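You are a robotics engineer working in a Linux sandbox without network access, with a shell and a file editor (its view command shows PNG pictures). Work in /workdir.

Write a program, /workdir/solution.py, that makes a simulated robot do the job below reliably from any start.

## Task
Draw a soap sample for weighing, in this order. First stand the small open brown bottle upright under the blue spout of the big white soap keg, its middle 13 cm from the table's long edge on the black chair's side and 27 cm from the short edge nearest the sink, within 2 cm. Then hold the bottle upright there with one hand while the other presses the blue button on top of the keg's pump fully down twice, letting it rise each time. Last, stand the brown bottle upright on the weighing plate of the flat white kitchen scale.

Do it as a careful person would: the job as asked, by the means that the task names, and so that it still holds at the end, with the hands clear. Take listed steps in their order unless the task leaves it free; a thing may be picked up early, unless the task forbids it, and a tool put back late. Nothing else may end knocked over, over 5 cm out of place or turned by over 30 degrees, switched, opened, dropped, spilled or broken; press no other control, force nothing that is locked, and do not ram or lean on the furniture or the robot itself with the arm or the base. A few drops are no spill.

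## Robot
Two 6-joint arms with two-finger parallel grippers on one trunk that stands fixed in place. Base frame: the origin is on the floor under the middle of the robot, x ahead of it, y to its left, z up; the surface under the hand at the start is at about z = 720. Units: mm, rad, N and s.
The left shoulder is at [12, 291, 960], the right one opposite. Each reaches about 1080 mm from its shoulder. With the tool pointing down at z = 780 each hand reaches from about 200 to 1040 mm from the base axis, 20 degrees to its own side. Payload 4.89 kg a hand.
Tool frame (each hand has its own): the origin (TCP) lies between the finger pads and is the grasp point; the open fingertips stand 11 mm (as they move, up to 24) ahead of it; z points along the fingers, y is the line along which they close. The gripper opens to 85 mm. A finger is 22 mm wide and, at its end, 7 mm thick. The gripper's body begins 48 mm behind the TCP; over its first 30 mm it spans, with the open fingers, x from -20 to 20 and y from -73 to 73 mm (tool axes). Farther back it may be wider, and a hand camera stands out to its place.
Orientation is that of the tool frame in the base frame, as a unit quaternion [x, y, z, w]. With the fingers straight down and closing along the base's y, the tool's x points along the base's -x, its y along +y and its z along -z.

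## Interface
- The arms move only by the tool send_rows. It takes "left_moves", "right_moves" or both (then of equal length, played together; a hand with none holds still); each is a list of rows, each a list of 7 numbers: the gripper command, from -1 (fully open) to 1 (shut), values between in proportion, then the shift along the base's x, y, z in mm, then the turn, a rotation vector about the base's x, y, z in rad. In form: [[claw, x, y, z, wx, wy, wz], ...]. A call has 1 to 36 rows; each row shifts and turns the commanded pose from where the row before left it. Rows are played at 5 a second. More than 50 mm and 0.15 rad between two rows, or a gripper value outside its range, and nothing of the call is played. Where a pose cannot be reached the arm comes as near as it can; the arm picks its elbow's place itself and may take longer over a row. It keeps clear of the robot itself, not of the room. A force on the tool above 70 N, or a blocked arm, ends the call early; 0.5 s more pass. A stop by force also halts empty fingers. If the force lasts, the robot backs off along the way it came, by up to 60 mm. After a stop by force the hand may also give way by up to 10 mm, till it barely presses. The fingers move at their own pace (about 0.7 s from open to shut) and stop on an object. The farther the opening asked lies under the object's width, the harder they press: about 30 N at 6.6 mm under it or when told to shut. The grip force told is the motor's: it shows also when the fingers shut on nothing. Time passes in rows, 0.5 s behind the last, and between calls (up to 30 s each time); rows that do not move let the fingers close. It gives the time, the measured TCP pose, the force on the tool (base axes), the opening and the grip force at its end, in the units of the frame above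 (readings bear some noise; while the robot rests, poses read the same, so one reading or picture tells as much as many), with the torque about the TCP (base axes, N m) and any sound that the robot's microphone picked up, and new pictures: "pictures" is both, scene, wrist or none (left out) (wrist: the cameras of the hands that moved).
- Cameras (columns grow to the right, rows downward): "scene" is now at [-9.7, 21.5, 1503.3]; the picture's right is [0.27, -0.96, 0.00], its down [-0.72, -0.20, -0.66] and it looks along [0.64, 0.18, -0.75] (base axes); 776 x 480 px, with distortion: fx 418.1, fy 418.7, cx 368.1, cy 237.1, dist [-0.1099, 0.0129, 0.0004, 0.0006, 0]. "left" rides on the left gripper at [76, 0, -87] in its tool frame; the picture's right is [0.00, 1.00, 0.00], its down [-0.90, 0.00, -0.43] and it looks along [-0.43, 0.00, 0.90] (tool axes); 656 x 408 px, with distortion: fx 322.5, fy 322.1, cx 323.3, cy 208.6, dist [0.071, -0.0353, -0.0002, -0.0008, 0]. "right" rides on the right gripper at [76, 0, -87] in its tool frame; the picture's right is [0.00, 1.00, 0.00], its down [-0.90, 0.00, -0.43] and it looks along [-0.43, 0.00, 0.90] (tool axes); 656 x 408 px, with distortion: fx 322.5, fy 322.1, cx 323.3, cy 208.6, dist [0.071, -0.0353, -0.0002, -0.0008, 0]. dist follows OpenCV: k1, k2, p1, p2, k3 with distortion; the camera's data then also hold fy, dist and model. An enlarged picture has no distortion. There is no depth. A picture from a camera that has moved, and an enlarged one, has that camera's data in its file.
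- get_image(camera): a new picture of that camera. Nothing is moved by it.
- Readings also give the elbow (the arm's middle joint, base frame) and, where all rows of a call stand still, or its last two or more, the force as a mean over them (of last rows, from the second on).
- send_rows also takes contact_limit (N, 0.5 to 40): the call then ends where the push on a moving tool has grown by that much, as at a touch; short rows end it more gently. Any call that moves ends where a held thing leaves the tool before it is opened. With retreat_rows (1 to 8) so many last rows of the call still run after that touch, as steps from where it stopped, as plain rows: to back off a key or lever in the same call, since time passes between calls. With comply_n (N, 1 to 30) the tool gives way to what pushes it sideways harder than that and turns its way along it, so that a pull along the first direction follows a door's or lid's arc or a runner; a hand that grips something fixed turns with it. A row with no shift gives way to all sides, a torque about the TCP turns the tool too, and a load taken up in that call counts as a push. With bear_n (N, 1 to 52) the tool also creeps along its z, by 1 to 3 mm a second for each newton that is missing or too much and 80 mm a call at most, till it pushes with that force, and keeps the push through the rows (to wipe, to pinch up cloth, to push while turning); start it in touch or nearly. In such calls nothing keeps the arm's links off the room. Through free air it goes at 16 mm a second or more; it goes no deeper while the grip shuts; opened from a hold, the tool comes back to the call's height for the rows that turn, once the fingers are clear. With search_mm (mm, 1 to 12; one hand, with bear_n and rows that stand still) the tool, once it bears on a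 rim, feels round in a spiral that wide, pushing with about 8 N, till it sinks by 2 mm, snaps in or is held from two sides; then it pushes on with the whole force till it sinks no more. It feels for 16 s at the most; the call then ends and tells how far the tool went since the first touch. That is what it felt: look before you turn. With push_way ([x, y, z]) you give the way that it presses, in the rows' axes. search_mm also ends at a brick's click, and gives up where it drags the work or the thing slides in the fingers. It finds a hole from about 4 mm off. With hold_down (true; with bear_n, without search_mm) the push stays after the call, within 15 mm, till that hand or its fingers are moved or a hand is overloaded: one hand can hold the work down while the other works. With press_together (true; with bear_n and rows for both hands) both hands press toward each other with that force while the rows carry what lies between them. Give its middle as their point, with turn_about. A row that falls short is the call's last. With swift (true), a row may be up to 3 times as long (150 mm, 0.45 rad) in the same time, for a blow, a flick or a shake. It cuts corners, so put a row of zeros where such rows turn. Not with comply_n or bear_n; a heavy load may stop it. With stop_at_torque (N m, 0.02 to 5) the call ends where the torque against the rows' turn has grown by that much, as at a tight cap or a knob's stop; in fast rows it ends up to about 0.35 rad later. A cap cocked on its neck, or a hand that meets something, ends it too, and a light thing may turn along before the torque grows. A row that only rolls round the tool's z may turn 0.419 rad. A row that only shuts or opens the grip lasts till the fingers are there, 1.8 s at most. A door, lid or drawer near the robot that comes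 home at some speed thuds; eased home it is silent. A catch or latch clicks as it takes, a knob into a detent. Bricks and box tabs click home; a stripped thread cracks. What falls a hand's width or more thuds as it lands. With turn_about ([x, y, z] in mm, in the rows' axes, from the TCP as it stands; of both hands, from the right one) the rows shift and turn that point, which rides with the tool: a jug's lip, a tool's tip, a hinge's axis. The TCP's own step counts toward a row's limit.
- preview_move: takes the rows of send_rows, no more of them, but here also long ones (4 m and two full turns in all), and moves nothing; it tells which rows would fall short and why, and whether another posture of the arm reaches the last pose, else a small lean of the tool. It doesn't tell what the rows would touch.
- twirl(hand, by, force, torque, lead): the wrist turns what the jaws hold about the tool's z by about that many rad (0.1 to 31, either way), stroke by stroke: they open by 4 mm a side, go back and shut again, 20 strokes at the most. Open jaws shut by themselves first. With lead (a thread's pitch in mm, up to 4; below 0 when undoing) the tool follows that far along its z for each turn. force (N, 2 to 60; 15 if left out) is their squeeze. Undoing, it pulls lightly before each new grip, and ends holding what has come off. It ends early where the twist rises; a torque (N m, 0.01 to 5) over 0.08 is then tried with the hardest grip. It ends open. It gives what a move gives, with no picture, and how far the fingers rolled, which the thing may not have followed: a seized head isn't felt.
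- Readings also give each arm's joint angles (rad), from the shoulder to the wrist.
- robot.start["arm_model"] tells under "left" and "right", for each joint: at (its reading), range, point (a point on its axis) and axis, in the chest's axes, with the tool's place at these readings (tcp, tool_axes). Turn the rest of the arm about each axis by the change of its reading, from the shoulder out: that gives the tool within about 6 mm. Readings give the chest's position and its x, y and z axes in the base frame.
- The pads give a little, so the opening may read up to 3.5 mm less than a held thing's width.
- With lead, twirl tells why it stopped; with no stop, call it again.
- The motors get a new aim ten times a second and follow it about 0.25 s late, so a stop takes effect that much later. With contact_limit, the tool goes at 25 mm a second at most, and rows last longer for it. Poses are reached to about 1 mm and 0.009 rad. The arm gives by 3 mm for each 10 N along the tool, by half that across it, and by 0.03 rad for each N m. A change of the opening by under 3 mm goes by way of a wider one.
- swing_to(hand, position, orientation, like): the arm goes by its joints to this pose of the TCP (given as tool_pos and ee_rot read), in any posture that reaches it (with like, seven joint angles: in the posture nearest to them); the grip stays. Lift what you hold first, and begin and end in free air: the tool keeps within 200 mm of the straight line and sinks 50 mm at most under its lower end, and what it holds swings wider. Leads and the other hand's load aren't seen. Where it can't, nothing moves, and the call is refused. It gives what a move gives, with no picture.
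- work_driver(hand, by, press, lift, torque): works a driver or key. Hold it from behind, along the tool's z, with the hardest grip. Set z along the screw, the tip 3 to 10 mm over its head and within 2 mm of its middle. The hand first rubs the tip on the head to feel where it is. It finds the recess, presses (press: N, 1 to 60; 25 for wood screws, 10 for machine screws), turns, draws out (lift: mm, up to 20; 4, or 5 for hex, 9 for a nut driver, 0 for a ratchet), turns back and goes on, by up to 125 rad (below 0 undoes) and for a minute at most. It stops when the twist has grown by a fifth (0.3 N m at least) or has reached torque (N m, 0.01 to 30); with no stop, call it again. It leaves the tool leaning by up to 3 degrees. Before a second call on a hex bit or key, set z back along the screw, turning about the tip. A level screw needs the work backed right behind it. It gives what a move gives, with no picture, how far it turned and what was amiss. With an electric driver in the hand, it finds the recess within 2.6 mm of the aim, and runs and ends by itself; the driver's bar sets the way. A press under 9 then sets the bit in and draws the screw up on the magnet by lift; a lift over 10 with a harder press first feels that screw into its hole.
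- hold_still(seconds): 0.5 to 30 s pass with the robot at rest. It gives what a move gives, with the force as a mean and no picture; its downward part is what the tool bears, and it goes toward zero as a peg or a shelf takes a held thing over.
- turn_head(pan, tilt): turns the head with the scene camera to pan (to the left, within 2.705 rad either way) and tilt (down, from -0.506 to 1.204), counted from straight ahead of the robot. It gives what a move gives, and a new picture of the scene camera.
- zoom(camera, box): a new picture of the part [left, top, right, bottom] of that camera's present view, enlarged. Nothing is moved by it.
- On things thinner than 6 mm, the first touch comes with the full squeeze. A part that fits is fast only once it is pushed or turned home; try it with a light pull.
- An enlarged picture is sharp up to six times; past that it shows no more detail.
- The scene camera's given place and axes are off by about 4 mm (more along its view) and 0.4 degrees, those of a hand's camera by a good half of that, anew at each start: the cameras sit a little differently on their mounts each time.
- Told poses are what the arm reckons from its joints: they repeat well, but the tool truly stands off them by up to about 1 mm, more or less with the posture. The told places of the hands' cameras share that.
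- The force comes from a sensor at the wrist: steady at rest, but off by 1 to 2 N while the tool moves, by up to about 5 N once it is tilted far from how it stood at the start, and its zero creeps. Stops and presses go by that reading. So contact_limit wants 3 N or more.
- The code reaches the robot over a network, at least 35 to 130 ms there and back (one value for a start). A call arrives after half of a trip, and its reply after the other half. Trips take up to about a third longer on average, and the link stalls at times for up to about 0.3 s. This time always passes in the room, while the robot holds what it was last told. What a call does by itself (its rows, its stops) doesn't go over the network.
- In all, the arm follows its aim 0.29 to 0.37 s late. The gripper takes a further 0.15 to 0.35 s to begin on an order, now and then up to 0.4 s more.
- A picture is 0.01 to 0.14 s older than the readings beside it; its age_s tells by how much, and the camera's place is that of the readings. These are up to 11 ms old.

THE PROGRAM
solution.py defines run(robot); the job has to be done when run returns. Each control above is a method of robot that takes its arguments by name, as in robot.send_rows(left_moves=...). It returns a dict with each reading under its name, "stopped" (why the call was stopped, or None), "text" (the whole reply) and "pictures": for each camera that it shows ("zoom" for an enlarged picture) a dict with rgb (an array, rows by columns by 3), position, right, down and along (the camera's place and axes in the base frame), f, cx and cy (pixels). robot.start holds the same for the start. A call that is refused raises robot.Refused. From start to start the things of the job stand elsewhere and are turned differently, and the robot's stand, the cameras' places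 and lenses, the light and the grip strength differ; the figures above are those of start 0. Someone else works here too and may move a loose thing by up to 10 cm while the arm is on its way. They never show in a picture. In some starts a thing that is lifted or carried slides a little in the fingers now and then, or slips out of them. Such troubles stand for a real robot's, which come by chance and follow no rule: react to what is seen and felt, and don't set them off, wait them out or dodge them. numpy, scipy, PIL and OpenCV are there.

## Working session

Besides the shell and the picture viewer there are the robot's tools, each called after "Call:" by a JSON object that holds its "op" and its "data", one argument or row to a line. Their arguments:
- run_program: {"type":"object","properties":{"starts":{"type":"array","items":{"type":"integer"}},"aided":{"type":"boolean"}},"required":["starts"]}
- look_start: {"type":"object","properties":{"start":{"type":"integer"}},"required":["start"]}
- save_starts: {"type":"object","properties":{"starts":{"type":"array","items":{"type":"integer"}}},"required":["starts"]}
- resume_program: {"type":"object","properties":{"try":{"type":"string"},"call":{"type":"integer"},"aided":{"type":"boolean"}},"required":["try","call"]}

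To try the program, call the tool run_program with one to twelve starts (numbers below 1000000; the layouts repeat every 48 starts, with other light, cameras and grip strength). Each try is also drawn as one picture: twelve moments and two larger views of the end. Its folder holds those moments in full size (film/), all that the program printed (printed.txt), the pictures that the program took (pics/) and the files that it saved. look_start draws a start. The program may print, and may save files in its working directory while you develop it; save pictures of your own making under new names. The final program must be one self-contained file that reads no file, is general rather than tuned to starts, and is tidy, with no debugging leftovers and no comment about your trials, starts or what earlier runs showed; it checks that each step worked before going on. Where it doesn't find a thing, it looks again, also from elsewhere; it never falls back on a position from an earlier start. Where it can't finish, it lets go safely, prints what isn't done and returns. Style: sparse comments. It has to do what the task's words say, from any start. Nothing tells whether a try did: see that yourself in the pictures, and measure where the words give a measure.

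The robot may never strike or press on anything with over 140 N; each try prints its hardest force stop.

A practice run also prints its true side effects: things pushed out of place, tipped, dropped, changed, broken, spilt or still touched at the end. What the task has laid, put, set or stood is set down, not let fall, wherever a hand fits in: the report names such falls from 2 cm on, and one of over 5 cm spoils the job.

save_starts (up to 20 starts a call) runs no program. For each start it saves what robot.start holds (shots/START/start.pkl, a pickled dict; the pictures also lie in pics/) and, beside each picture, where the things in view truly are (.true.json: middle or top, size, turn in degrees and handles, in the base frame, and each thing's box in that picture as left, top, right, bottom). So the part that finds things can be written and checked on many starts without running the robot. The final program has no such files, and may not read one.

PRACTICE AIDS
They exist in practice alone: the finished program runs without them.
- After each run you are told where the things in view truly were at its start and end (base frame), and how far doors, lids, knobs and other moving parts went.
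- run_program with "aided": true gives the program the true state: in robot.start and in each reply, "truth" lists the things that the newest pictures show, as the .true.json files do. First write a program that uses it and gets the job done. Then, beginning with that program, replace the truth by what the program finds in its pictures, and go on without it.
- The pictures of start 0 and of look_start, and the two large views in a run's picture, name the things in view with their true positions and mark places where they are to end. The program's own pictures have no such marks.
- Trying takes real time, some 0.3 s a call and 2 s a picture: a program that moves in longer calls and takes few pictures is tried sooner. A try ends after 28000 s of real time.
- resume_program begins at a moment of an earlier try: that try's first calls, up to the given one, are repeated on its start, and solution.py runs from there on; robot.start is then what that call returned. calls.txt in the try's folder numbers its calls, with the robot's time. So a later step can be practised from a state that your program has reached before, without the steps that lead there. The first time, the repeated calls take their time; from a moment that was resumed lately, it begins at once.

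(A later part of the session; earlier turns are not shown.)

```bash
cd /workdir && ls && wc dev/main.py dev/trace.py && cat dev/main.py
```

```text
dev
pics
runs
shots
solution.py
start0
  865  4618 41082 dev/main.py
   38   202  1882 dev/trace.py
  903  4820 42964 total
"""Draw a soap sample: stand the bottle under the spout, pump twice, stand it on the scale."""
from collections import namedtuple

import cv2
import numpy as np
from scipy import ndimage, sparse
from scipy.sparse.csgraph import dijkstra
from scipy.spatial.transform import Rotation

# Lengths are in mm; heights count from the table top.
TABLE_Z = 720.0
UP = np.array([0.0, 0.0, 1.0])
AREA = np.array([[150.0, -500.0], [1150.0, 750.0]])
SPOT_FROM_EDGES, SPOT_TOLERANCE = np.array([130.0, 270.0]), 20.0

BOTTLE_RADIUS, BOTTLE_HEIGHT = 20.0, 100.0
BOTTLE_BODY = [(18.0, 0.0), (20.0, 6.0), (20.0, 67.0), (13.0, 80.0), (9.0, 84.0)]
BOTTLE_NECK = [(9.0, 82.0), (9.0, BOTTLE_HEIGHT)]
KEG_RADIUS, KEG_SHOULDER = 90.0, 215.0
BUTTON_RADIUS, BUTTON_MIDDLE, BUTTON_TOP, PUMP_STROKE = 25.0, 326.0, 335.0, 40.0
SPOUT_RADIUS, SPOUT_REACH, SPOUT_ARM, SPOUT_TIP = 5.2, 150.0, 260.0, 135.0
SCALE_HALF, SCALE_HEIGHT, PLATE_OFFSET = np.array([110.0, 85.0]), 18.0, 18.0
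KEY_OFFSET = np.array([86.0, 55.0])
CAPPED_RADIUS, CAPPED_HEIGHT, LOW_HEIGHT = 20.0, 108.0, 34.0

GRIP_TILT, GRIP_HEIGHT, GRIP_DEPTH = np.radians(45.0), 45.0, 2.0
CARRY_LIFT, LEG_LENGTH, LOOK_BACK, LOOK_RISE = 17.0, 45.0, 130.0, 80.0
RIM_OUTER, RIM_MIDDLE, RIM_INNER = 38.0, 8.0, -28.0
SPOUT_APPROACH = np.radians(48.0)
PRESS_TILT, PRESS_POINT = np.radians(28.0), np.array([11.0, 0.0, 24.0])
OPEN, AJAR, SHUT = -1.0, -0.75, 1.0
# Spheres (x, y, z, radius) in tool axes that cover fingers, body, wrist and camera.
HAND_SPHERES = np.array(
    [(0, side * y, z, r) for side in (-1, 1)
     for y, z, r in ((40, 8, 13), (40, -10, 13), (46, -28, 18), (52, -50, 20), (52, -75, 20))]
    + [(0, 0, -z, 41) for z in (115, 155, 200, 242, 270)]
    + [(0, 0, -75, 30), (79, 0, -101, 20), (55, 0, -113, 12), (-38, 0, -106, 24)], float)

Keg = namedtuple("Keg", "button tip")


def unit(v):
    return v / np.linalg.norm(v, axis=-1, keepdims=True)


def level(angle):
    return np.stack([np.cos(angle), np.sin(angle), np.zeros_like(angle)], axis=-1)


def heading(v):
    return np.arctan2(v[..., 1], v[..., 0])


def at_height(point, height):
    return np.array([point[0], point[1], TABLE_Z + height])


def apart(a, b):
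    return np.linalg.norm((a - b)[..., :2], axis=-1)


def span(half, step):
    return np.arange(-round(half / step), round(half / step) + 1) * step


def sheet(origin, first, a, second, b):
    return origin + a[:, None, None] * first + b[None, :, None] * second


def table_grid(step, height=0.0):
    xs, ys = (np.arange(lo, hi + 1, step) for lo, hi in AREA.T)
    return sheet((TABLE_Z + height) * UP, level(0.0), xs, level(np.pi / 2), ys)


class Scale(namedtuple("Scale", "middle angle")):
    """The scale's top face; its angle points from the display to the plate."""

    @property
    def plate(self):
        return self.middle + PLATE_OFFSET * level(self.angle)

    @property
    def key(self):
        return self.middle - KEY_OFFSET @ level(self.angle + np.array([0.0, np.pi / 2]))

    def outside(self, points):
        """Level distance from the outline, negative within it."""
        axes = level(self.angle + np.array([0.0, np.pi / 2]))
        over = np.abs((points - self.middle) @ axes.T) - SCALE_HALF
        return np.linalg.norm(np.maximum(over, 0), axis=-1) + np.minimum(over.max(axis=-1), 0)


class View:
    """A white-balanced picture that can be sampled at points of the base frame."""

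    def __init__(self, picture, open_fingers=False):
        self.position = np.asarray(picture["position"], float)
        self.axes = np.array([picture[k] for k in ("right", "down", "along")], float)
        self.focal = np.array([picture["f"], picture.get("fy", picture["f"])])
        self.centre = np.array([picture["cx"], picture["cy"]])
        self.dist = np.asarray(picture.get("dist", np.zeros(5)), float)
        rgb = cv2.GaussianBlur(np.asarray(picture["rgb"], np.float32), (0, 0), 0.7)
        grey = rgb.mean(axis=2)
        low, high = np.percentile(grey, [70, 95])
        rgb /= np.maximum(np.median(rgb[(grey >= low) & (grey <= high)], axis=0), 1)
        if open_fingers:
            rows, cols = np.indices(grey.shape)
            x, y = (cols - self.centre[0]) / self.focal[0], (rows - self.centre[1]) / self.focal[1]
            rgb[(y > 0.11) & (np.abs(x) > 0.23) & (y > 0.62 * np.abs(x) - 0.22)] = np.nan
        self.rgb = rgb
        self.value = rgb.max(axis=2)
        self.blue = (rgb[..., 2] - rgb[..., 0]) / (self.value + 0.1)

    def project(self, points):
        local = (points - self.position) @ self.axes.T
        depth = np.maximum(local[..., 2], 1.0)
        x, y = local[..., 0] / depth, local[..., 1] / depth
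        k1, k2, p1, p2, k3 = self.dist
        r2 = np.minimum(x * x + y * y, 2.5)
        gain = 1 + r2 * (k1 + r2 * (k2 + r2 * k3)) + 2 * (p1 * y + p2 * x)
        return np.stack([x * gain + p2 * r2, y * gain + p1 * r2], axis=-1) * self.focal + self.centre

    def sample(self, image, points):
        """The image at these points, NaN where they are not seen."""
        pixels = self.project(points)
        return ndimage.map_coordinates(image, [pixels[..., 1], pixels[..., 0]], order=1, cval=np.nan)

    def sideways(self, points):
        return level(heading(points - self.position) + np.pi / 2)


def triangulate(sightings):
    """The point nearest to the lines of sight (view, point on the line)."""
    normal, moment = np.zeros((3, 3)), np.zeros(3)
    for view, point in sightings:
        sight = point - view.position
        across = (np.eye(3) - np.outer(unit(sight), unit(sight))) / (400.0 ** 2 + sight @ sight)
        normal += across
        moment += across @ view.position
    return np.linalg.solve(normal, moment)


def peak(scores):
    return np.unravel_index(np.argmax(scores), scores.shape)


def find_buttons(view):
    """Round blue patches of the button's size, as points at the button's height."""
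    grid = table_grid(2.0, BUTTON_MIDDLE)
    blue = ndimage.binary_fill_holes(view.sample(view.blue, grid) > 0.3)
    labels, count = ndimage.label(ndimage.binary_opening(blue, iterations=2))
    found = []
    for label in range(1, count + 1):
        patch = grid[labels == label]
        middle = patch.mean(axis=0)
        width = np.ptp(patch @ view.sideways(middle))
        if abs(width - 2 * BUTTON_RADIUS) < 10 and apart(patch, middle).max() < 2.2 * BUTTON_RADIUS:
            found.append(middle)
    return found


def find_keg(view):
    """A blue button with a blue spout that reaches out below it and bends down."""
    ways = level(np.radians(np.arange(0.0, 360.0, 1.5)))[:, None]
    out = np.r_[np.linspace(45, SPOUT_REACH - 25, 8), np.full(8, SPOUT_REACH)][:, None]
    height = np.r_[np.full(8, SPOUT_ARM), np.linspace(SPOUT_TIP + 10, SPOUT_ARM - 25, 8)][:, None]
    best, best_score = None, 0.7
    for button in find_buttons(view):
        pixel = np.linalg.norm(button - view.position) / view.focal[0]
        off_blue = pixel * ndimage.distance_transform_edt(~(view.blue > 0.3))
        tubes = at_height(button, 0) + out * ways + height * UP
        scores = np.nan_to_num(np.exp(-(view.sample(off_blue, tubes) / 8) ** 2)).mean(axis=1)
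        way = unit(ways[scores > scores.max() - 0.02].mean(axis=(0, 1)))
        gap = at_height(button, SPOUT_ARM - 50) + np.linspace(105, 130, 4)[:, None] * way
        score = scores.max() - np.mean(view.sample(view.blue, gap) > 0.3) / 2
        if score > best_score:
            best, best_score = Keg(button, at_height(button + SPOUT_REACH * way, SPOUT_TIP)), score
    return best


def find_tip(view, guess):
    """A point on the line of sight to the middle of the spout's opening."""
    step = 0.25
    across, rise = span(30, step), span(45, step)
    side = view.sideways(guess)
    blue = np.nan_to_num(view.sample(view.blue, sheet(guess, UP, rise, side, across)))
    if blue.max() < 0.3:
        return None
    labels, count = ndimage.label(blue > 0.55 * np.median(blue[blue >= 0.3]))
    slope = (view.position[2] - guess[2]) / apart(view.position, guess)
    rim = SPOUT_RADIUS * abs(slope)
    for label in range(1, count + 1):
        tube = labels == label
        end = np.flatnonzero(tube.any(axis=1))[0]
        rows = end + np.arange(round((rim + 3) / step), round((rim + 15) / step))
        if end == 0 or rows[-1] >= len(rise):
            continue
        if np.all(np.abs(tube[rows].sum(axis=1) * step - 2 * SPOUT_RADIUS) < 4):
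            return guess + (rise[end] + rim) * UP + across[np.nonzero(tube[rows])[1]].mean() * side
    return None


def bottle_outline(view, foot, heights):
    """Points on the upright bottle's silhouette, with their outward normals."""
    ring = level(np.linspace(0, 2 * np.pi, 48, endpoint=False))
    hulls = []
    for profile in (BOTTLE_BODY, BOTTLE_NECK):
        solid = np.concatenate([foot + radius * ring + height * UP for radius, height in profile])
        pixels = view.project(solid).astype(np.float32)
        order = cv2.convexHull(pixels, returnPoints=False).ravel()
        hulls.append((solid[np.r_[order, order[0]]], pixels[order]))
    points, normals = [], []
    for (loop, _), (_, other) in zip(hulls, hulls[::-1]):
        way = np.r_[0, np.cumsum(np.linalg.norm(np.diff(loop, axis=0), axis=1))]
        rim = np.stack([np.interp(np.arange(0, way[-1], 2.5), way, c) for c in loop.T], axis=1)
        normal = unit(np.cross(np.gradient(rim, axis=0), rim - view.position))
        normal *= np.sign(np.sum(normal * (rim - rim.mean(axis=0))))
        keep = np.array([cv2.pointPolygonTest(other, tuple(p), False) < 0 for p in view.project(rim)])
        keep &= (rim[:, 2] - foot[2] > heights[0] - 0.1) & (rim[:, 2] - foot[2] < heights[1] + 0.1)
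        points.append(rim[keep])
        normals.append(normal[keep])
    return np.concatenate(points), np.concatenate(normals)


def fit_bottle(view, foot, ways=None, heights=(0.0, BOTTLE_HEIGHT), reach=18.0):
    """Shift the bottle along two ways to fit the picture; give its foot and the share of outline seen."""
    first, second = np.eye(3)[:2] if ways is None else ways
    pixel = np.linalg.norm(foot - view.position) / view.focal[0]
    for half, step, gap in ((reach, 2.0, 3.0), (4.0, 0.7, 1.5), (1.5, 0.25, 0.7)):
        points, normals = bottle_outline(view, foot, heights)
        shifts = sheet(0.0, first, span(half, step), second, span(half, step))
        edge, offset = shifts[:, :, None] + points, max(gap, pixel) * normals
        inner, outer = (np.minimum(view.sample(view.value, edge + s * offset), 0.8) for s in (-1, 1))
        foot = foot + shifts[peak(np.nansum(outer - inner, axis=2))]
    points, normals = bottle_outline(view, foot, heights)
    inner, outer = (view.sample(view.value, points + s * max(2.0, 1.5 * pixel) * normals) for s in (-1, 1))
    return foot, np.mean((inner < 0.5) & (outer > 1.3 * inner + 0.03))


def find_bottle(view, height=0.0, near=None, within=140.0):
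    """The foot of the brown bottle standing at this height, or None, and how well it fits."""
    grid = table_grid(4.0, height)
    side = view.sideways(grid)
    dark = np.clip((0.6 - view.value) / 0.25, 0, 1)
    inside = [(0, 15), (0, 45), (0, 75), (0, 93), (-13, 25), (13, 25), (-13, 58), (13, 58)]
    beside = [(-28, 25), (28, 25), (-28, 58), (28, 58), (-22, 96), (22, 96)]
    scores = np.zeros(grid.shape[:2])
    for probes, sign in ((inside, 1), (beside, -1)):
        for out, up in probes:
            scores += sign / len(probes) * np.nan_to_num(view.sample(dark, grid + out * side + up * UP))
    if near is not None:
        scores[apart(grid, near) > within] = 0
    best, best_fit = None, 0.65
    for _ in range(4):
        if scores.max() < 0.45:
            break
        guess = grid[peak(scores)]
        scores[apart(grid, guess) < 45] = 0
        foot, fit = fit_bottle(view, guess)
        body = sheet(foot, UP, np.linspace(15, 65, 11), view.sideways(foot), span(12, 3))
        red, green, blue = (np.median(np.nan_to_num(view.sample(view.rgb[..., c], body))) for c in range(3))
        if fit > best_fit and 1.1 * max(green, blue) < red < 0.5:
            best, best_fit = foot, fit
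    return best, best_fit


def find_scale(view):
    """Match a light slab with a shaded rim, a display and a dark key."""
    step = 2.5
    grid = table_grid(step, SCALE_HEIGHT)
    plan = view.sample(view.rgb[..., 0], grid)
    seen = ~np.isnan(plan)
    plan = np.log(np.clip(np.nan_to_num(plan, nan=1.0), 0.2, None))
    detail = np.clip(plan - ndimage.gaussian_filter(plan, 14 / step), -0.08, 0.08) * seen
    window = sheet(0.0, level(0.0), span(150, step), level(np.pi / 2), span(150, step))

    def match(angle):
        along, left = window @ level(angle), window @ level(angle + np.pi / 2)
        model = Scale(np.zeros(3), angle)
        outside, key = model.outside(window), apart(window, model.key)
        display = np.maximum(np.abs(along + KEY_OFFSET[0]) - 13, np.abs(left) - 31)
        kernel = np.zeros(outside.shape, np.float32)
        for light, shade, weight in (((outside > -9) & (outside < -2), (outside > 1) & (outside < 8), 0.5),
                                     ((key > 13) & (key < 19), key < 8, 0.25),
                                     ((display > 2) & (display < 8), display < -1, 0.25)):
            kernel += weight * (light / light.sum() - shade / shade.sum())
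        scores = cv2.filter2D(detail.astype(np.float32), -1, kernel, borderType=cv2.BORDER_CONSTANT)
        return scores.max() / 0.16, angle, peak(scores)

    _, angle, _ = max(match(a) for a in np.radians(np.arange(-180.0, 180.0, 6.0)))
    score, angle, cell = max(match(a) for a in angle + np.radians(span(4, 1.0)))
    return Scale(grid[cell], angle) if score > 0.45 else None


def edge_distances(views, point):
    """How far the point lies from the table's far edge and from its right edge."""
    depths, angles = np.arange(50.0, 400.0, 2.0), np.radians(span(20, 1.0))
    steps = np.zeros((len(angles), 2, len(depths)))
    for i, angle in enumerate(angles):
        far, right = level(angle), level(angle - np.pi / 2)
        for j, (out, along) in enumerate(((far, -right), (right, -far))):
            lines = sheet(at_height(point, 0), out, depths, along, np.arange(0.0, 450.0, 6.0))
            for view in views:
                inner, outer = (view.sample(view.value, lines + s * out) for s in (-3, 3))
                steps[i, j] += np.nansum(np.clip(inner - outer, -0.3, 0.3), axis=1)
    return depths[steps[np.argmax(steps.max(axis=2).sum(axis=1))].argmax(axis=1)]


def label_pattern(view):
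    shade = np.log(view.value + 0.05)
    return np.clip(cv2.GaussianBlur(shade, (0, 0), 1.5) - cv2.GaussianBlur(shade, (0, 0), 5), -0.12, 0.12)


def label_shift(gripped, now, foot):
    """How far the held bottle has moved between two pictures of the hand; foot is its place in the first."""
    front = foot + BOTTLE_RADIUS * level(heading(gripped.position - foot))
< truncated lines 327-549 >
... return self.head

    def head_close_up(self, point, half_height):
        size = np.array(self.head.value.shape[::-1])
        half = half_height * self.head.focal[0] / np.linalg.norm(point - self.head.position) * size / size[1]
        middle = np.clip(self.head.project(point), half, size - 1 - half)
        box = [int(v) for v in (*(middle - half), *(middle + half))]
        return View(self.robot.zoom(camera="scene", box=box)["pictures"]["zoom"])


class Job:
    """The left hand carries and holds the bottle, the right one works the pump."""

    def __init__(self, robot):
        self.body = Body(robot)
        chest = np.array(robot.start["chest position"])
        self.arms = {hand: Arm(robot.start["arm_model"][hand], chest) for hand in ("left", "right")}
        self.keg = self.scale = self.room = None
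        self.foot = self.azimuth = self.gripped = None

    # Looking

    def look_around(self):
        down = attitude(0.0, 0.0)
        for spread, pan, tilt in ((380, 0.0, 0.85), (470, -0.25, 0.75), (470, 0.25, 0.8), (520, 0.0, 0.7)):
            self.body.move(left=(at_height([430, spread], 530), down), right=(at_height([430, -spread], 530), down))
            view = self.body.head_view(pan, tilt)
            self.keg, self.scale = find_keg(view), find_scale(view) or self.scale
            if self.keg and self.scale:
                return
        raise Unfinished(f"the {'scale' if self.keg else 'keg'} was not found")

    def overhead_poses(self):
        down = attitude(0.0, 0.0)
        return {"left": (at_height(self.scale.plate + [-90, -50, 0], 420), down),
                "right": (at_height(self.keg.button + [-170, 20, 0], 480), down)}

    def survey(self):
        """Look down with both hands, and update scale, clutter and bottle."""
        self.body.move(**self.overhead_poses())
        views = [self.body.hand_view("left"), self.body.hand_view("right")]
        scale = find_scale(views[0]) or find_scale(views[1])
        if scale is None:
            raise Unfinished("the scale is no longer seen")
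        self.scale = scale
        self.room = Room(views + [self.body.head], self.keg, self.scale, self.arms["left"])
        self.foot = self.spot_bottle(views)
        if self.foot is None:
            self.foot = self.search_bottle()
        return views

    def spot_bottle(self, views, near=None):
        finds = []
        for view in views:
            foot, fit = find_bottle(view, 0.0, near)
            if foot is None or self.scale.outside(foot) < BOTTLE_RADIUS + 25:
                raised, raised_fit = find_bottle(view, SCALE_HEIGHT, near)
                if raised is not None and self.scale.outside(raised) < -5:
                    foot, fit = raised, raised_fit
            if foot is not None:
                finds.append((fit, foot))
        return max(finds, key=lambda find: find[0])[1] if finds else None

    def search_bottle(self):
        poses = self.overhead_poses()
        for offset in ([-150, 0, 60], [80, 0, 60], [-200, -100, 80], [-200, 120, 80]):
            self.body.move(**{hand: (position + offset, turn) for hand, (position, turn) in poses.items()})
            foot = self.spot_bottle([self.body.hand_view("left"), self.body.hand_view("right")])
            if foot is None:
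                foot = self.spot_bottle([self.body.head_view(0.0, 0.85)])
            if foot is not None:
                self.body.move(**poses)
                return foot
        raise Unfinished("no upright brown bottle was found")

    def refine_keg(self):
        self.body.move(**self.overhead_poses())
        views = [self.body.head_close_up((self.keg.button + self.keg.tip) / 2, 150),
                 self.body.hand_view("right", mask=False)]
        buttons = [(view, self.spot_button(view)) for view in views]
        tips = [(view, find_tip(view, self.keg.tip)) for view in views]
        for name, sightings in (("button", buttons), ("tip", tips)):
            if all(point is not None for _, point in sightings):
                self.keg = self.keg._replace(**{name: triangulate(sightings)})

    def spot_button(self, view):
        buttons = [b for b in find_buttons(view) if apart(b, self.keg.button) < 45]
        # The collar under the button shows nearer to the camera.
        return max(buttons, key=lambda b: apart(b, view.position), default=None)

    def measure_under_spout(self):
        """The level offset of the bottle's mouth from the spout, or None where they are not seen together."""
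        views = [self.body.hand_view("left"), self.body.hand_view("right", mask=False), self.spout_close_up()]
        pairs = [(view, self.sight_mouth(view), find_tip(view, self.keg.tip)) for view in views]
        pairs = [pair for pair in pairs if pair[1] is not None and pair[2] is not None]
        if len(pairs) < 2:
            return None
        mouth = triangulate([(view, mouth) for view, mouth, _ in pairs])
        self.keg = self.keg._replace(tip=triangulate([(view, tip) for view, _, tip in pairs]))
        return (mouth - self.keg.tip) * [1, 1, 0]

    def spout_close_up(self):
        return self.body.head_close_up(at_height(self.keg.tip, 80), 100)

    def sight_mouth(self, view):
        foot, fit = fit_bottle(view, self.foot, (view.sideways(self.foot), UP), (62.0, BOTTLE_HEIGHT), 24.0)
        return foot + BOTTLE_HEIGHT * UP if fit > 0.5 else None

    # Handling the bottle

    def reach(self, back=0.0, rise=0.0, speed=150.0):
        self.body.move(speed, left=grip_pose(self.foot, self.azimuth, back, rise))

    def still_there(self):
        """The bottle's foot as the left hand sees it, and whether that is where it was expected."""
        foot = self.spot_bottle([self.body.hand_view("left")], self.foot)
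        return foot, foot is not None and apart(foot, self.foot) < 12

    def pick_up(self):
        """Close in by stages, with a look after each, and grip the standing bottle."""
        for _ in range(8):
            if self.foot is None:
                self.survey()
            self.azimuth = self.room.grip_azimuth(self.foot)
            self.body.claw["left"] = AJAR
            for back, rise in ((LOOK_BACK, LOOK_RISE), (LOOK_BACK, 0.0), (60.0, 0.0)):
                self.reach(back, rise)
                seen, in_place = self.still_there()
                if not in_place:
                    break
                self.foot = seen
            if in_place and self.grip():
                return
            self.withdraw()
            self.foot = seen
        raise Unfinished("the bottle could not be gripped")

    def grip(self):
        self.reach(speed=100.0)
        self.body.set_claw("left", SHUT)
        if abs(self.body.opening("left") - 2 * BOTTLE_RADIUS) > 5:
            self.let_go()
            return False
        self.gripped = self.body.hand_view("left"), self.foot
        return True

    def grip_holds(self):
        view, foot = self.gripped
        shift, likeness = label_shift(view, self.body.hand_view("left"), foot)
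        return self.body.opening("left") > 2 * BOTTLE_RADIUS - 5 and shift < 3.5 and likeness > 0.55

    def held_foot(self):
        return self.body.position("left") - grip_pose(np.zeros(3), self.azimuth)[0]

    def carry(self, legs):
        """Carry the bottle along the legs; false if it slid in the fingers on the way."""
        for foot, self.azimuth in legs:
            change = self.body.lack("left", *grip_pose(foot, self.azimuth))
            if self.body.play({"left": change}, 60.0, settle=1) and self.grip_holds():
                continue
            here = self.held_foot()
            beside = [f for f, _ in legs if self.scale.outside(f) > RIM_OUTER - 5]
            if beside and RIM_INNER + 10 < self.scale.outside(here) < RIM_OUTER - 8:
                self.body.shift("left", (min(beside, key=lambda f: apart(f, here)) - here) * [1, 1, 0], 30.0)
            return False
        return True

    def set_down(self):
        """Lower the bottle till it is felt to stand."""
        ground = TABLE_Z + SCALE_HEIGHT * (self.scale.outside(self.held_foot()) < 0)
        last_touch = np.inf
        for _ in range(6):
            if self.body.opening("left") < 10:
                break
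            drop = max(self.held_foot()[2] - ground, 0) + 8
            touched = not self.body.shift("left", -drop * UP, 8.0, contact_limit=3.5)
            height = self.held_foot()[2]
            if touched and (height < ground + 3 or last_touch - height < 1) or height < TABLE_Z - 8:
                break
            last_touch = height if touched else np.inf
        self.foot = np.r_[self.held_foot()[:2], ground]

    def let_go(self):
        for _ in range(3):
            self.body.set_claw("left", AJAR)
            if self.body.opening("left") > 2 * BOTTLE_RADIUS + 20:
                self.gripped = None
                self.reach(LOOK_BACK, speed=100.0)
                return
        raise Unfinished("the fingers do not open")

    def withdraw(self):
        if self.body.position("left")[2] < grip_pose(self.foot, self.azimuth, LOOK_BACK)[0][2] - 10:
            self.reach(LOOK_BACK)
        self.reach(LOOK_BACK, LOOK_RISE)

    def bring(self, goal, azimuth):
        """Stand the bottle at the goal; after a slide it is put down and gripped anew."""
        for _ in range(12):
            self.pick_up()
            arrived = self.carry(self.room.route(self.foot, self.azimuth, goal, azimuth))
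            self.set_down()
            self.let_go()
            if arrived:
                return
            self.withdraw()
        raise Unfinished("the bottle keeps sliding in the fingers")

    # The steps

    def stand_under_spout(self):
        """Ends with the bottle standing centred under the spout, held by the left hand."""
        self.look_around()
        self.refine_keg()
        edges = edge_distances(self.survey(), self.keg.tip)
        print(f"The spout is {edges[0]:.0f} mm from the long edge and {edges[1]:.0f} mm from the short edge.")
        azimuth = heading(self.keg.button - self.keg.tip) + SPOUT_APPROACH
        for _ in range(4):
            self.bring(at_height(self.keg.tip, 0), azimuth)
            if self.centre_and_hold():
                return
            self.withdraw()
            self.survey()
        raise Unfinished("the bottle's mouth could not be centred under the spout")

    def centre_and_hold(self):
        for tolerance in (1.5, 2.0, 2.0, 2.5, 3.0):
            offset = self.measure_under_spout()
            if offset is None:
                return False
            mouth = self.sight_mouth(self.spout_close_up())
            self.reach(60.0)
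            if not (self.still_there()[1] and self.grip()):
                return False
            if np.linalg.norm(offset) < tolerance:
                held = self.sight_mouth(self.spout_close_up())
                if mouth is None or held is not None and np.linalg.norm(held - mouth) < tolerance + 0.5:
                    return True
            else:
                lifted = self.held_foot() + 5 * UP
                self.carry([(lifted, self.azimuth), (lifted - offset, self.azimuth)])
                self.set_down()
            self.let_go()
        return False

    def pump_twice(self):
        turn = attitude(heading(self.keg.button - self.arms["right"].shoulder), PRESS_TILT)
        strokes = 0
        for _ in range(3):
            button = self.look_at_button(turn)
            if not self.grip_holds():
                raise Unfinished("the bottle has moved in the hand")
            strokes += self.stroke(at_height(button, BUTTON_TOP) - turn.apply(PRESS_POINT), turn)
            if strokes == 2:
                self.look_at_button(turn)
                return
        raise Unfinished("the button does not go fully down")

    def look_at_button(self, turn):
        """Where the risen button stands, seen from close by."""
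        self.body.claw["right"] = OPEN
        for offset in ([-30, 0, 0], [-10, 0, 30], [-50, 15, 50]):
            self.body.move(right=(at_height(self.keg.button, BUTTON_TOP + 125) + offset, turn))
            button = self.spot_button(self.body.hand_view("right", mask=False))
            if button is not None and apart(button, self.keg.button) < 18:
                return (button + self.keg.button) / 2
        raise Unfinished("the pump's button is not seen standing up")

    def stroke(self, top, turn):
        """Press the button to its stop and let it rise; true if it went the whole way."""
        body = self.body
        body.claw["right"] = SHUT
        body.move(75.0, right=(top + 15 * UP, turn))
        for _ in range(4):
            body.shift("right", (top[2] - 12 - body.position("right")[2]) * UP, 10.0, contact_limit=3.0)
            if body.position("right")[2] < top[2] + 5:
                break
        touch = body.position("right")[2]
        # The arm gives under load, so it is sent deeper than the stroke.
        sent, at_stop = PUMP_STROKE + 8, False
        blocked = not body.shift("right", -sent * UP, 20.0, settle=2, contact_limit=40.0)
        while not (blocked or at_stop) and sent < PUMP_STROKE + 32:
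            before = body.position("right")[2]
            if touch - before > PUMP_STROKE + 5:
                break
            blocked = not body.shift("right", -4 * UP, 20.0, settle=2)
            at_stop = before - body.position("right")[2] < 0.8
            sent += 4
        travel = touch - body.position("right")[2]
        body.shift("right", ((travel if blocked else sent) + 18) * UP, 40.0, settle=3)
        return (at_stop or blocked) and abs(travel - PUMP_STROKE) < 5

    def stand_on_scale(self):
        self.let_go()
        for attempt in range(4):
            self.withdraw()
            self.survey()
            if self.foot[2] > TABLE_Z and apart(self.foot, self.scale.plate) < 35:
                return
            if attempt < 3:
                self.bring(self.scale.plate, self.room.grip_azimuth(self.scale.plate))
        raise Unfinished("the bottle is not seen standing on the plate")

    def give_up(self):
        if self.gripped:
            self.set_down()
            self.let_go()
        for hand in ("left", "right"):
            self.body.shift(hand, max(TABLE_Z + 450 - self.body.position(hand)[2], 0) * UP, 100.0)


def run(robot):
    job = Job(robot)
    steps = [("stand the bottle under the spout", job.stand_under_spout),
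             ("press the pump twice", job.pump_twice),
             ("stand the bottle on the scale", job.stand_on_scale)]
    try:
        while steps:
            steps[0][1]()
            steps.pop(0)
        print("The sample is drawn and stands on the scale.")
    except (Unfinished, robot.Refused) as trouble:
        print(f"Not done: {'; '.join(name for name, _ in steps)} ({trouble}).")
        try:
            job.give_up()
        except (Unfinished, robot.Refused) as trouble:
            print(f"The hands could not be cleared ({trouble}).")
```

```bash
cd /workdir && sed -n 320,555p dev/main.py; cat dev/trace.py
```

```text
    right, bottom = np.minimum(pixels.max(axis=0), np.subtract(gripped.value.shape[::-1], 12)).astype(int)
    scores = cv2.matchTemplate(label_pattern(now)[:, left - 12:right + 12],
                               label_pattern(gripped)[top:bottom, left:right], cv2.TM_CCOEFF_NORMED)
    shift = abs(peak(scores)[0] - top) * apart(front, gripped.position) / gripped.focal[1]
    return shift, scores.max()


def find_clutter(views, step):
    """A height map of the red-capped bottles and of the low green, yellow and orange things."""
    grid = table_grid(step)
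    nearest = np.full((2, *grid.shape[:2]), np.inf)
    found = np.zeros(nearest.shape, bool)
    for view in views:
        red, green, blue = np.moveaxis(view.rgb, 2, 0)
        caps = (red > 0.4) & (red > 2 * green) & (red > 1.8 * blue)
        low = (green > 0.3) & ((green > 1.25 * blue) | (green > 1.3 * red) & (green > blue))
        caps, low = (np.where(np.isnan(red), np.nan, mask) for mask in (caps, low))
        seen = np.array([view.sample(caps, grid + (CAPPED_HEIGHT - 10) * UP),
                         np.minimum(*(view.sample(low, grid + h * UP) for h in (15.0, LOW_HEIGHT - 5)))])
        distance = np.where(np.isnan(seen), np.inf, apart(grid, view.position))
        found = np.where(distance < nearest, seen > 0.5, found)
        nearest = np.minimum(distance, nearest)
    caps, low = (ndimage.binary_opening(ndimage.binary_closing(mask)) for mask in found)
    heights = LOW_HEIGHT * low
    labels, count = ndimage.label(caps)
    for label in range(1, count + 1):
        heights[apart(grid, grid[labels == label].mean(axis=0)) < CAPPED_RADIUS] = CAPPED_HEIGHT
    return heights


def attitude(azimuth, tilt):
    """The tool leaning from straight down toward this azimuth, its camera underneath."""
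    return Rotation.from_euler("ZY", [azimuth, np.pi - tilt])


def grip_pose(foot, azimuth, back=0.0, rise=0.0):
    turn = attitude(azimuth, GRIP_TILT)
    return foot + (GRIP_HEIGHT + rise) * UP - turn.apply([0, 0, GRIP_DEPTH + back]), turn


class Arm:
    """Where an arm's hand, wrist and forearm end lie for a pose of its tool."""

    def __init__(self, model, chest):
        points, axes = np.array(model["point"]) + chest, np.array(model["axis"])
        tcp, along = np.array(model["tcp"]) + chest, np.array(model["tool_axes"][2])
        self.shoulder = points[0]
        self.tool_length = (tcp - points[5]) @ along
        wrist = tcp - self.tool_length * along
        self.link = np.linalg.norm(wrist - points[5])
        self.offset = (wrist - self.shoulder) @ axes[1]

    def spheres(self, tcp, turn):
        for *centre, radius in HAND_SPHERES:
            yield tcp + turn.apply(centre), radius
        along = turn.apply(UP)
        wrist = tcp - self.tool_length * along
        sine = np.clip(self.offset / apart(wrist, self.shoulder), -1, 1)
        normal = level(heading(wrist - self.shoulder) - np.arcsin(sine) + np.pi / 2)
        link = self.link * unit(np.cross(normal, along))
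        for share in (0.6, 1.0, 1.28):
            yield wrist + share * link, 42.0
        for share in (0.5, 1.0):
            yield wrist + link - share * self.offset * normal, 46.0


class Room:
    """The free space over the table, and ways through it for the hand with the bottle."""

    STEP = 6.0
    AZIMUTHS = np.radians(np.arange(-135.0, 46.0, 7.5))

    def __init__(self, views, keg, scale, arm):
        self.scale, self.arm = scale, arm
        grid = table_grid(self.STEP)
        heights = find_clutter(views, self.STEP)
        from_keg = apart(grid, keg.button)
        top = np.interp(from_keg, [30, 31, KEG_RADIUS], [BUTTON_TOP, SPOUT_ARM, KEG_SHOULDER])
        heights = np.where(from_keg < KEG_RADIUS, top, heights)
        heights[apart(grid, scale.key) < 14] = SCALE_HEIGHT + 4
        self.floor_room = self.STEP * ndimage.distance_transform_edt(heights == 0)[..., None]
        heights = np.maximum(heights, SCALE_HEIGHT * (scale.outside(grid) < 0))
        solid = np.arange(0.0, 400.0, self.STEP) <= heights[..., None]
        solid[heights == 0] = False
        bend = at_height(keg.tip, SPOUT_ARM)
        spout = np.r_[np.linspace(keg.tip, bend, 40), np.linspace(bend, at_height(keg.button, SPOUT_ARM), 40)]
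        for way in level(np.arange(4) * np.pi / 2):
            solid[tuple(np.rint(self.cells(spout + SPOUT_RADIUS * way)).astype(int))] = True
        self.air_room = self.STEP * ndimage.distance_transform_edt(~solid)

    def cells(self, points):
        return np.moveaxis(np.atleast_2d(points) - at_height(AREA[0], 0), -1, 0) / self.STEP

    def room(self, distances, points):
        return ndimage.map_coordinates(distances, self.cells(points), order=1, mode="nearest")

    def hand_room(self, tcp, turn):
        return np.min([self.room(self.air_room, centre) - radius
                       for centre, radius in self.arm.spheres(tcp, turn)], axis=0)

    def strain(self, foot, azimuth):
        return np.abs(azimuth - heading(foot - self.arm.shoulder) + np.radians(15.0))

    def grip_azimuth(self, foot):
        def merit(azimuth):
            room = min(self.hand_room(*grip_pose(foot, azimuth, back))[0]
                       for back in np.linspace(0, LOOK_BACK, 6))
            return min(room, 10.0) + 0.5 * min(room, 28.0) - 10.0 * self.strain(foot, azimuth)

        return max(self.AZIMUTHS, key=merit)

    def carry_height(self, points):
        return TABLE_Z + CARRY_LIFT + SCALE_HEIGHT * (self.scale.outside(points) < RIM_OUTER)

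    def cheapest_path(self, start, goal):
        """Rows of (x, y, azimuth) from start to goal that keep bottle and hand clear."""
        step, azimuths = 12.0, self.AZIMUTHS[::2]
        xs, ys = (np.arange(min(a, b) - 180, max(a, b) + 180, step) for a, b in zip(start[:2], goal[:2]))
        feet = sheet(0.0, level(0.0), xs, level(np.pi / 2), ys)
        feet[..., 2] = self.carry_height(feet)
        outside = self.scale.outside(feet)
        base = 1 + 3 * ((outside > RIM_INNER) & (outside < RIM_OUTER + step))
        base = base + np.maximum(BOTTLE_RADIUS + 35 - self.room(self.floor_room, feet), 0) ** 2 / 25
        cost = np.stack([base + np.maximum(25 - self.hand_room(*grip_pose(feet, a)), 0) ** 2 / 15
                         + self.strain(feet, a) for a in azimuths], axis=-1)
        nodes = np.stack(np.meshgrid(xs, ys, azimuths, indexing="ij"), axis=-1).reshape(-1, 3)
        index = np.arange(cost.size).reshape(cost.shape)
        padded = np.pad(index, 1, constant_values=-1)
        others = np.lib.stride_tricks.sliding_window_view(padded, (3, 3, 3)).reshape(-1, 27)[:, 14:]
        first, second = np.nonzero(others >= 0)[0], others[others >= 0]
        metric, cost = np.array([1.0, 1.0, 80.0]), cost.ravel()
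        weights = np.linalg.norm((nodes[first] - nodes[second]) * metric, axis=1) * (cost[first] + cost[second])
        graph = sparse.csr_matrix((weights, (first, second)), shape=(cost.size, cost.size))
        begin, end = (np.argmin(np.linalg.norm((nodes - p) * metric, axis=1)) for p in (start, goal))
        toward = dijkstra(graph, directed=False, indices=end, return_predecessors=True)[1]
        path = [begin]
        while path[-1] != end:
            path.append(toward[path[-1]])
        path = np.vstack([start, ndimage.uniform_filter1d(nodes[path], 3, axis=0)[1:-1], goal])
        way = np.r_[0, np.cumsum(np.linalg.norm(np.diff(path, axis=0) * metric, axis=1))]
        return np.stack([np.interp(np.linspace(0, way[-1], int(way[-1]) + 2), way, c) for c in path.T], axis=1)

    def route(self, foot, azimuth, goal, goal_azimuth):
        """Short legs (foot, azimuth), low over the table and stepping up at the scale's rim."""
        path = self.cheapest_path(np.r_[foot[:2], azimuth], np.r_[goal[:2], goal_azimuth])
        zones = np.digitize(self.scale.outside(path), [RIM_INNER, RIM_MIDDLE, RIM_OUTER])
        marks = np.unique(np.r_[0, np.flatnonzero(np.diff(zones)), len(path) - 1])
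        legs, height = [], foot[2]
        for first, last in zip(marks, marks[1:]):
            stops = np.linspace(first, last, int(np.ceil((last - first) / LEG_LENGTH)) + 1).astype(int)
            wanted = self.carry_height(path[last])
            for x, y, turn in path[stops[1:] if wanted == height else stops]:
                legs.append((np.array([x, y, wanted]), turn))
            height = wanted
        return legs


class Unfinished(Exception):
    """A step of the job cannot be completed."""


class Body:
    """The robot's moves and pictures, with its newest readings."""

    def __init__(self, robot):
        self.robot = robot
        self.state = dict(robot.start)
        self.claw = {"left": OPEN, "right": OPEN}
        self.head = None

    def position(self, hand):
        return np.array(self.state[hand + "_tool_pos"])

    def turn(self, hand):
        return Rotation.from_quat(self.state[hand + "_ee_rot"])

    def opening(self, hand):
        return self.state[hand + "_gripper_width"]

    def play(self, changes, speed, settle=0, **options):
        """Shift and turn each hand evenly by its six numbers; true if nothing stopped it."""
        count = int(np.ceil(max(max(1, 5 * np.linalg.norm(c[:3]) / speed, np.linalg.norm(c[3:]) / 0.11)
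                                for c in changes.values())))
        rows = {hand + "_moves": [[self.claw[hand], *(change / count).tolist()]] * count
                + [[self.claw[hand]] + [0.0] * 6] * settle for hand, change in changes.items()}
        for first in range(0, count + settle, 36):
            self.state.update(self.robot.send_rows(**{k: r[first:first + 36] for k, r in rows.items()}, **options))
            if self.state["stopped"]:
                return False
        return True

    def lack(self, hand, position, turn):
        return np.r_[position - self.position(hand), (turn * self.turn(hand).inv()).as_rotvec()]

    def move(self, speed=200.0, **poses):
        for _ in range(3):
            self.play({hand: self.lack(hand, *pose) for hand, pose in poses.items()}, speed, settle=1)
            lacks = [self.lack(hand, *pose) for hand, pose in poses.items()]
            if all(np.linalg.norm(lack[:3]) < 4 and np.linalg.norm(lack[3:]) < 0.04 for lack in lacks):
                return
            if self.state["stopped"]:
                break
        raise Unfinished(self.state["stopped"] or "a pose is out of reach")

    def shift(self, hand, offset, speed, **options):
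        return self.play({hand: np.r_[offset, np.zeros(3)]}, speed, **options)

    def set_claw(self, hand, claw):
        self.claw[hand] = claw
        self.shift(hand, np.zeros(3), 1.0, settle=1)

    def hand_view(self, hand, mask=True):
        picture = self.robot.get_image(camera=hand)["pictures"][hand]
        return View(picture, open_fingers=mask and self.claw[hand] != SHUT)

    def head_view(self, pan, tilt):
        reply = self.robot.turn_head(pan=pan, tilt=tilt)
        self.state.update(reply)
        self.head = View(reply["pictures"]["scene"])
        return self.head

    def head_close_up(self, point, half_height):
        size = np.array(self.head.value.shape[::-1])
        half = half_height * self.head.focal[0] / np.linalg.norm(point - self.head.position) * size / size[1]
        middle = np.clip(self.head.project(point), half, size - 1 - half)
        box = [int(v) for v in (*(middle - half), *(middle + half))]
        return View(self.robot.zoom(camera="scene", box=box)["pictures"]["zoom"])


class Job:
    """The left hand carries and holds the bottle, the right one works the pump."""

    def __init__(self, robot):
        self.body = Body(robot)
        chest = np.array(robot.start["chest position"])
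        self.arms = {hand: Arm(robot.start["arm_model"][hand], chest) for hand in ("left", "right")}


# ---- tracing (development only)
def _trace():
    import functools
    log = open("trace.txt", "w", buffering=1)
    np.set_printoptions(precision=1, suppress=True, linewidth=250)
    depth = [0]; B = {}
    def short(x):
        if isinstance(x, View): return "V" + str(x.position.round().astype(int))
        if isinstance(x, (float, np.floating)): return f"{x:.2f}"
        if isinstance(x, (list, tuple)): return "(" + ",".join(short(i) for i in x) + ")"
        if isinstance(x, (np.ndarray, bool, np.bool_, str, int)) or x is None: return str(x)
        return "."
    def wrap(owner, name):
        f = owner[name] if isinstance(owner, dict) else getattr(owner, name)
        @functools.wraps(f)
        def g(*a, **k):
            if a and isinstance(a[0], Job): B["b"] = a[0].body
            depth[0] += 1
            try: r = f(*a, **k)
            finally: depth[0] -= 1
            st = B["b"].state if B else {}
            extra = ""
            if name == "play": extra = f" L{st['left_tool_pos']} w{st['left_gripper_width']} R{st['right_tool_pos']} F{st['right_ft_force'][2]} {(st['stopped'] or '')[:90]}"
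            if name in ("survey", "refine_keg", "set_down"): extra = f" keg{short(a[0].keg)} scale{short(a[0].scale)} foot{short(a[0].foot)}"
            log.write(f"{st.get('t')} {' ' * depth[0]}{name} -> {short(r)}{extra}\n")
            return r
        owner.__setitem__(name, g) if isinstance(owner, dict) else setattr(owner, name, g)
    for n in ("find_keg", "find_tip", "find_bottle", "find_scale", "label_shift", "edge_distances"): wrap(globals(), n)
    for n, f in list(vars(Job).items()):
        if callable(f) and n not in ("__init__", "held_foot", "reach", "overhead_poses", "spout_close_up"): wrap(Job, n)
    for n in ("grip_azimuth", "route"): wrap(Room, n)
    wrap(Body, "play")
_run = run
def run(robot):
    _trace()
    _run(robot)
```

Call:
{"op": "run_program", "data": {
  "starts": [1]
}}

```text
start 1: the program ran to its end; ended at 169 s after 144 calls; force stops 0; side effects: none; picture: runs/007_start1/film.png
truly, at the start (base frame, mm): brown bottle middle [655.0, -45.0, 770.0], turned 147.0 degrees; filling spot top [870.0, -10.0, 720.0], turned 180.0 degrees; soap pump middle [870.0, -160.0, 1040.0], slid to -0.0 (shut 0.0, open 40.0); kitchen scale pan top [673.0, 240.0, 738.0], turned -90.0 degrees
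truly, at the end (base frame, mm): brown bottle middle [674.0, 242.0, 788.0], turned 160.0 degrees; filling spot top [870.0, -10.0, 720.0], turned 180.0 degrees; soap pump middle [870.0, -160.0, 1040.0], slid to -0.0 (shut 0.0, open 40.0); kitchen scale pan top [673.0, 240.0, 738.0], turned -90.0 degrees; bottle cap middle [655.0, -200.0, 817.0], turned 180.0 degrees; bottle cap middle [580.0, -130.0, 817.0], turned 180.0 degrees; kitchen scale tare button middle [569.0, 185.0, 739.0], slid to -0.0 (shut 0.0, open 2.0); bottle cap middle [580.0, -210.0, 817.0], turned 180.0 degrees; kitchen scale middle [655.0, 240.0, 729.0], turned -90.0 degrees; soap keg middle [870.0, -127.0, 855.0], turned 180.0 degrees; small bottle middle [563.0, 410.0, 772.0], turned 60.0 degrees; small bottle middle [642.0, 413.0, 772.0], turned 100.0 degrees; small soap bottle middle [655.0, -200.0, 772.0], turned 180.0 degrees; small soap bottle middle [580.0, -130.0, 772.0], turned 180.0 degrees
truly, parts that move: soap pump slides from 0 (shut) to 40 (open) mm: -0 at the start, -0 to 40 on the way, -0 at the end; kitchen scale tare button slides from 0 (shut) to 2 (open) mm: -0 at the start, -0 to -0 on the way, -0 at the end
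The spout is 104 mm from the long edge and 268 mm from the short edge.
The sample is drawn and stands on the scale.
```

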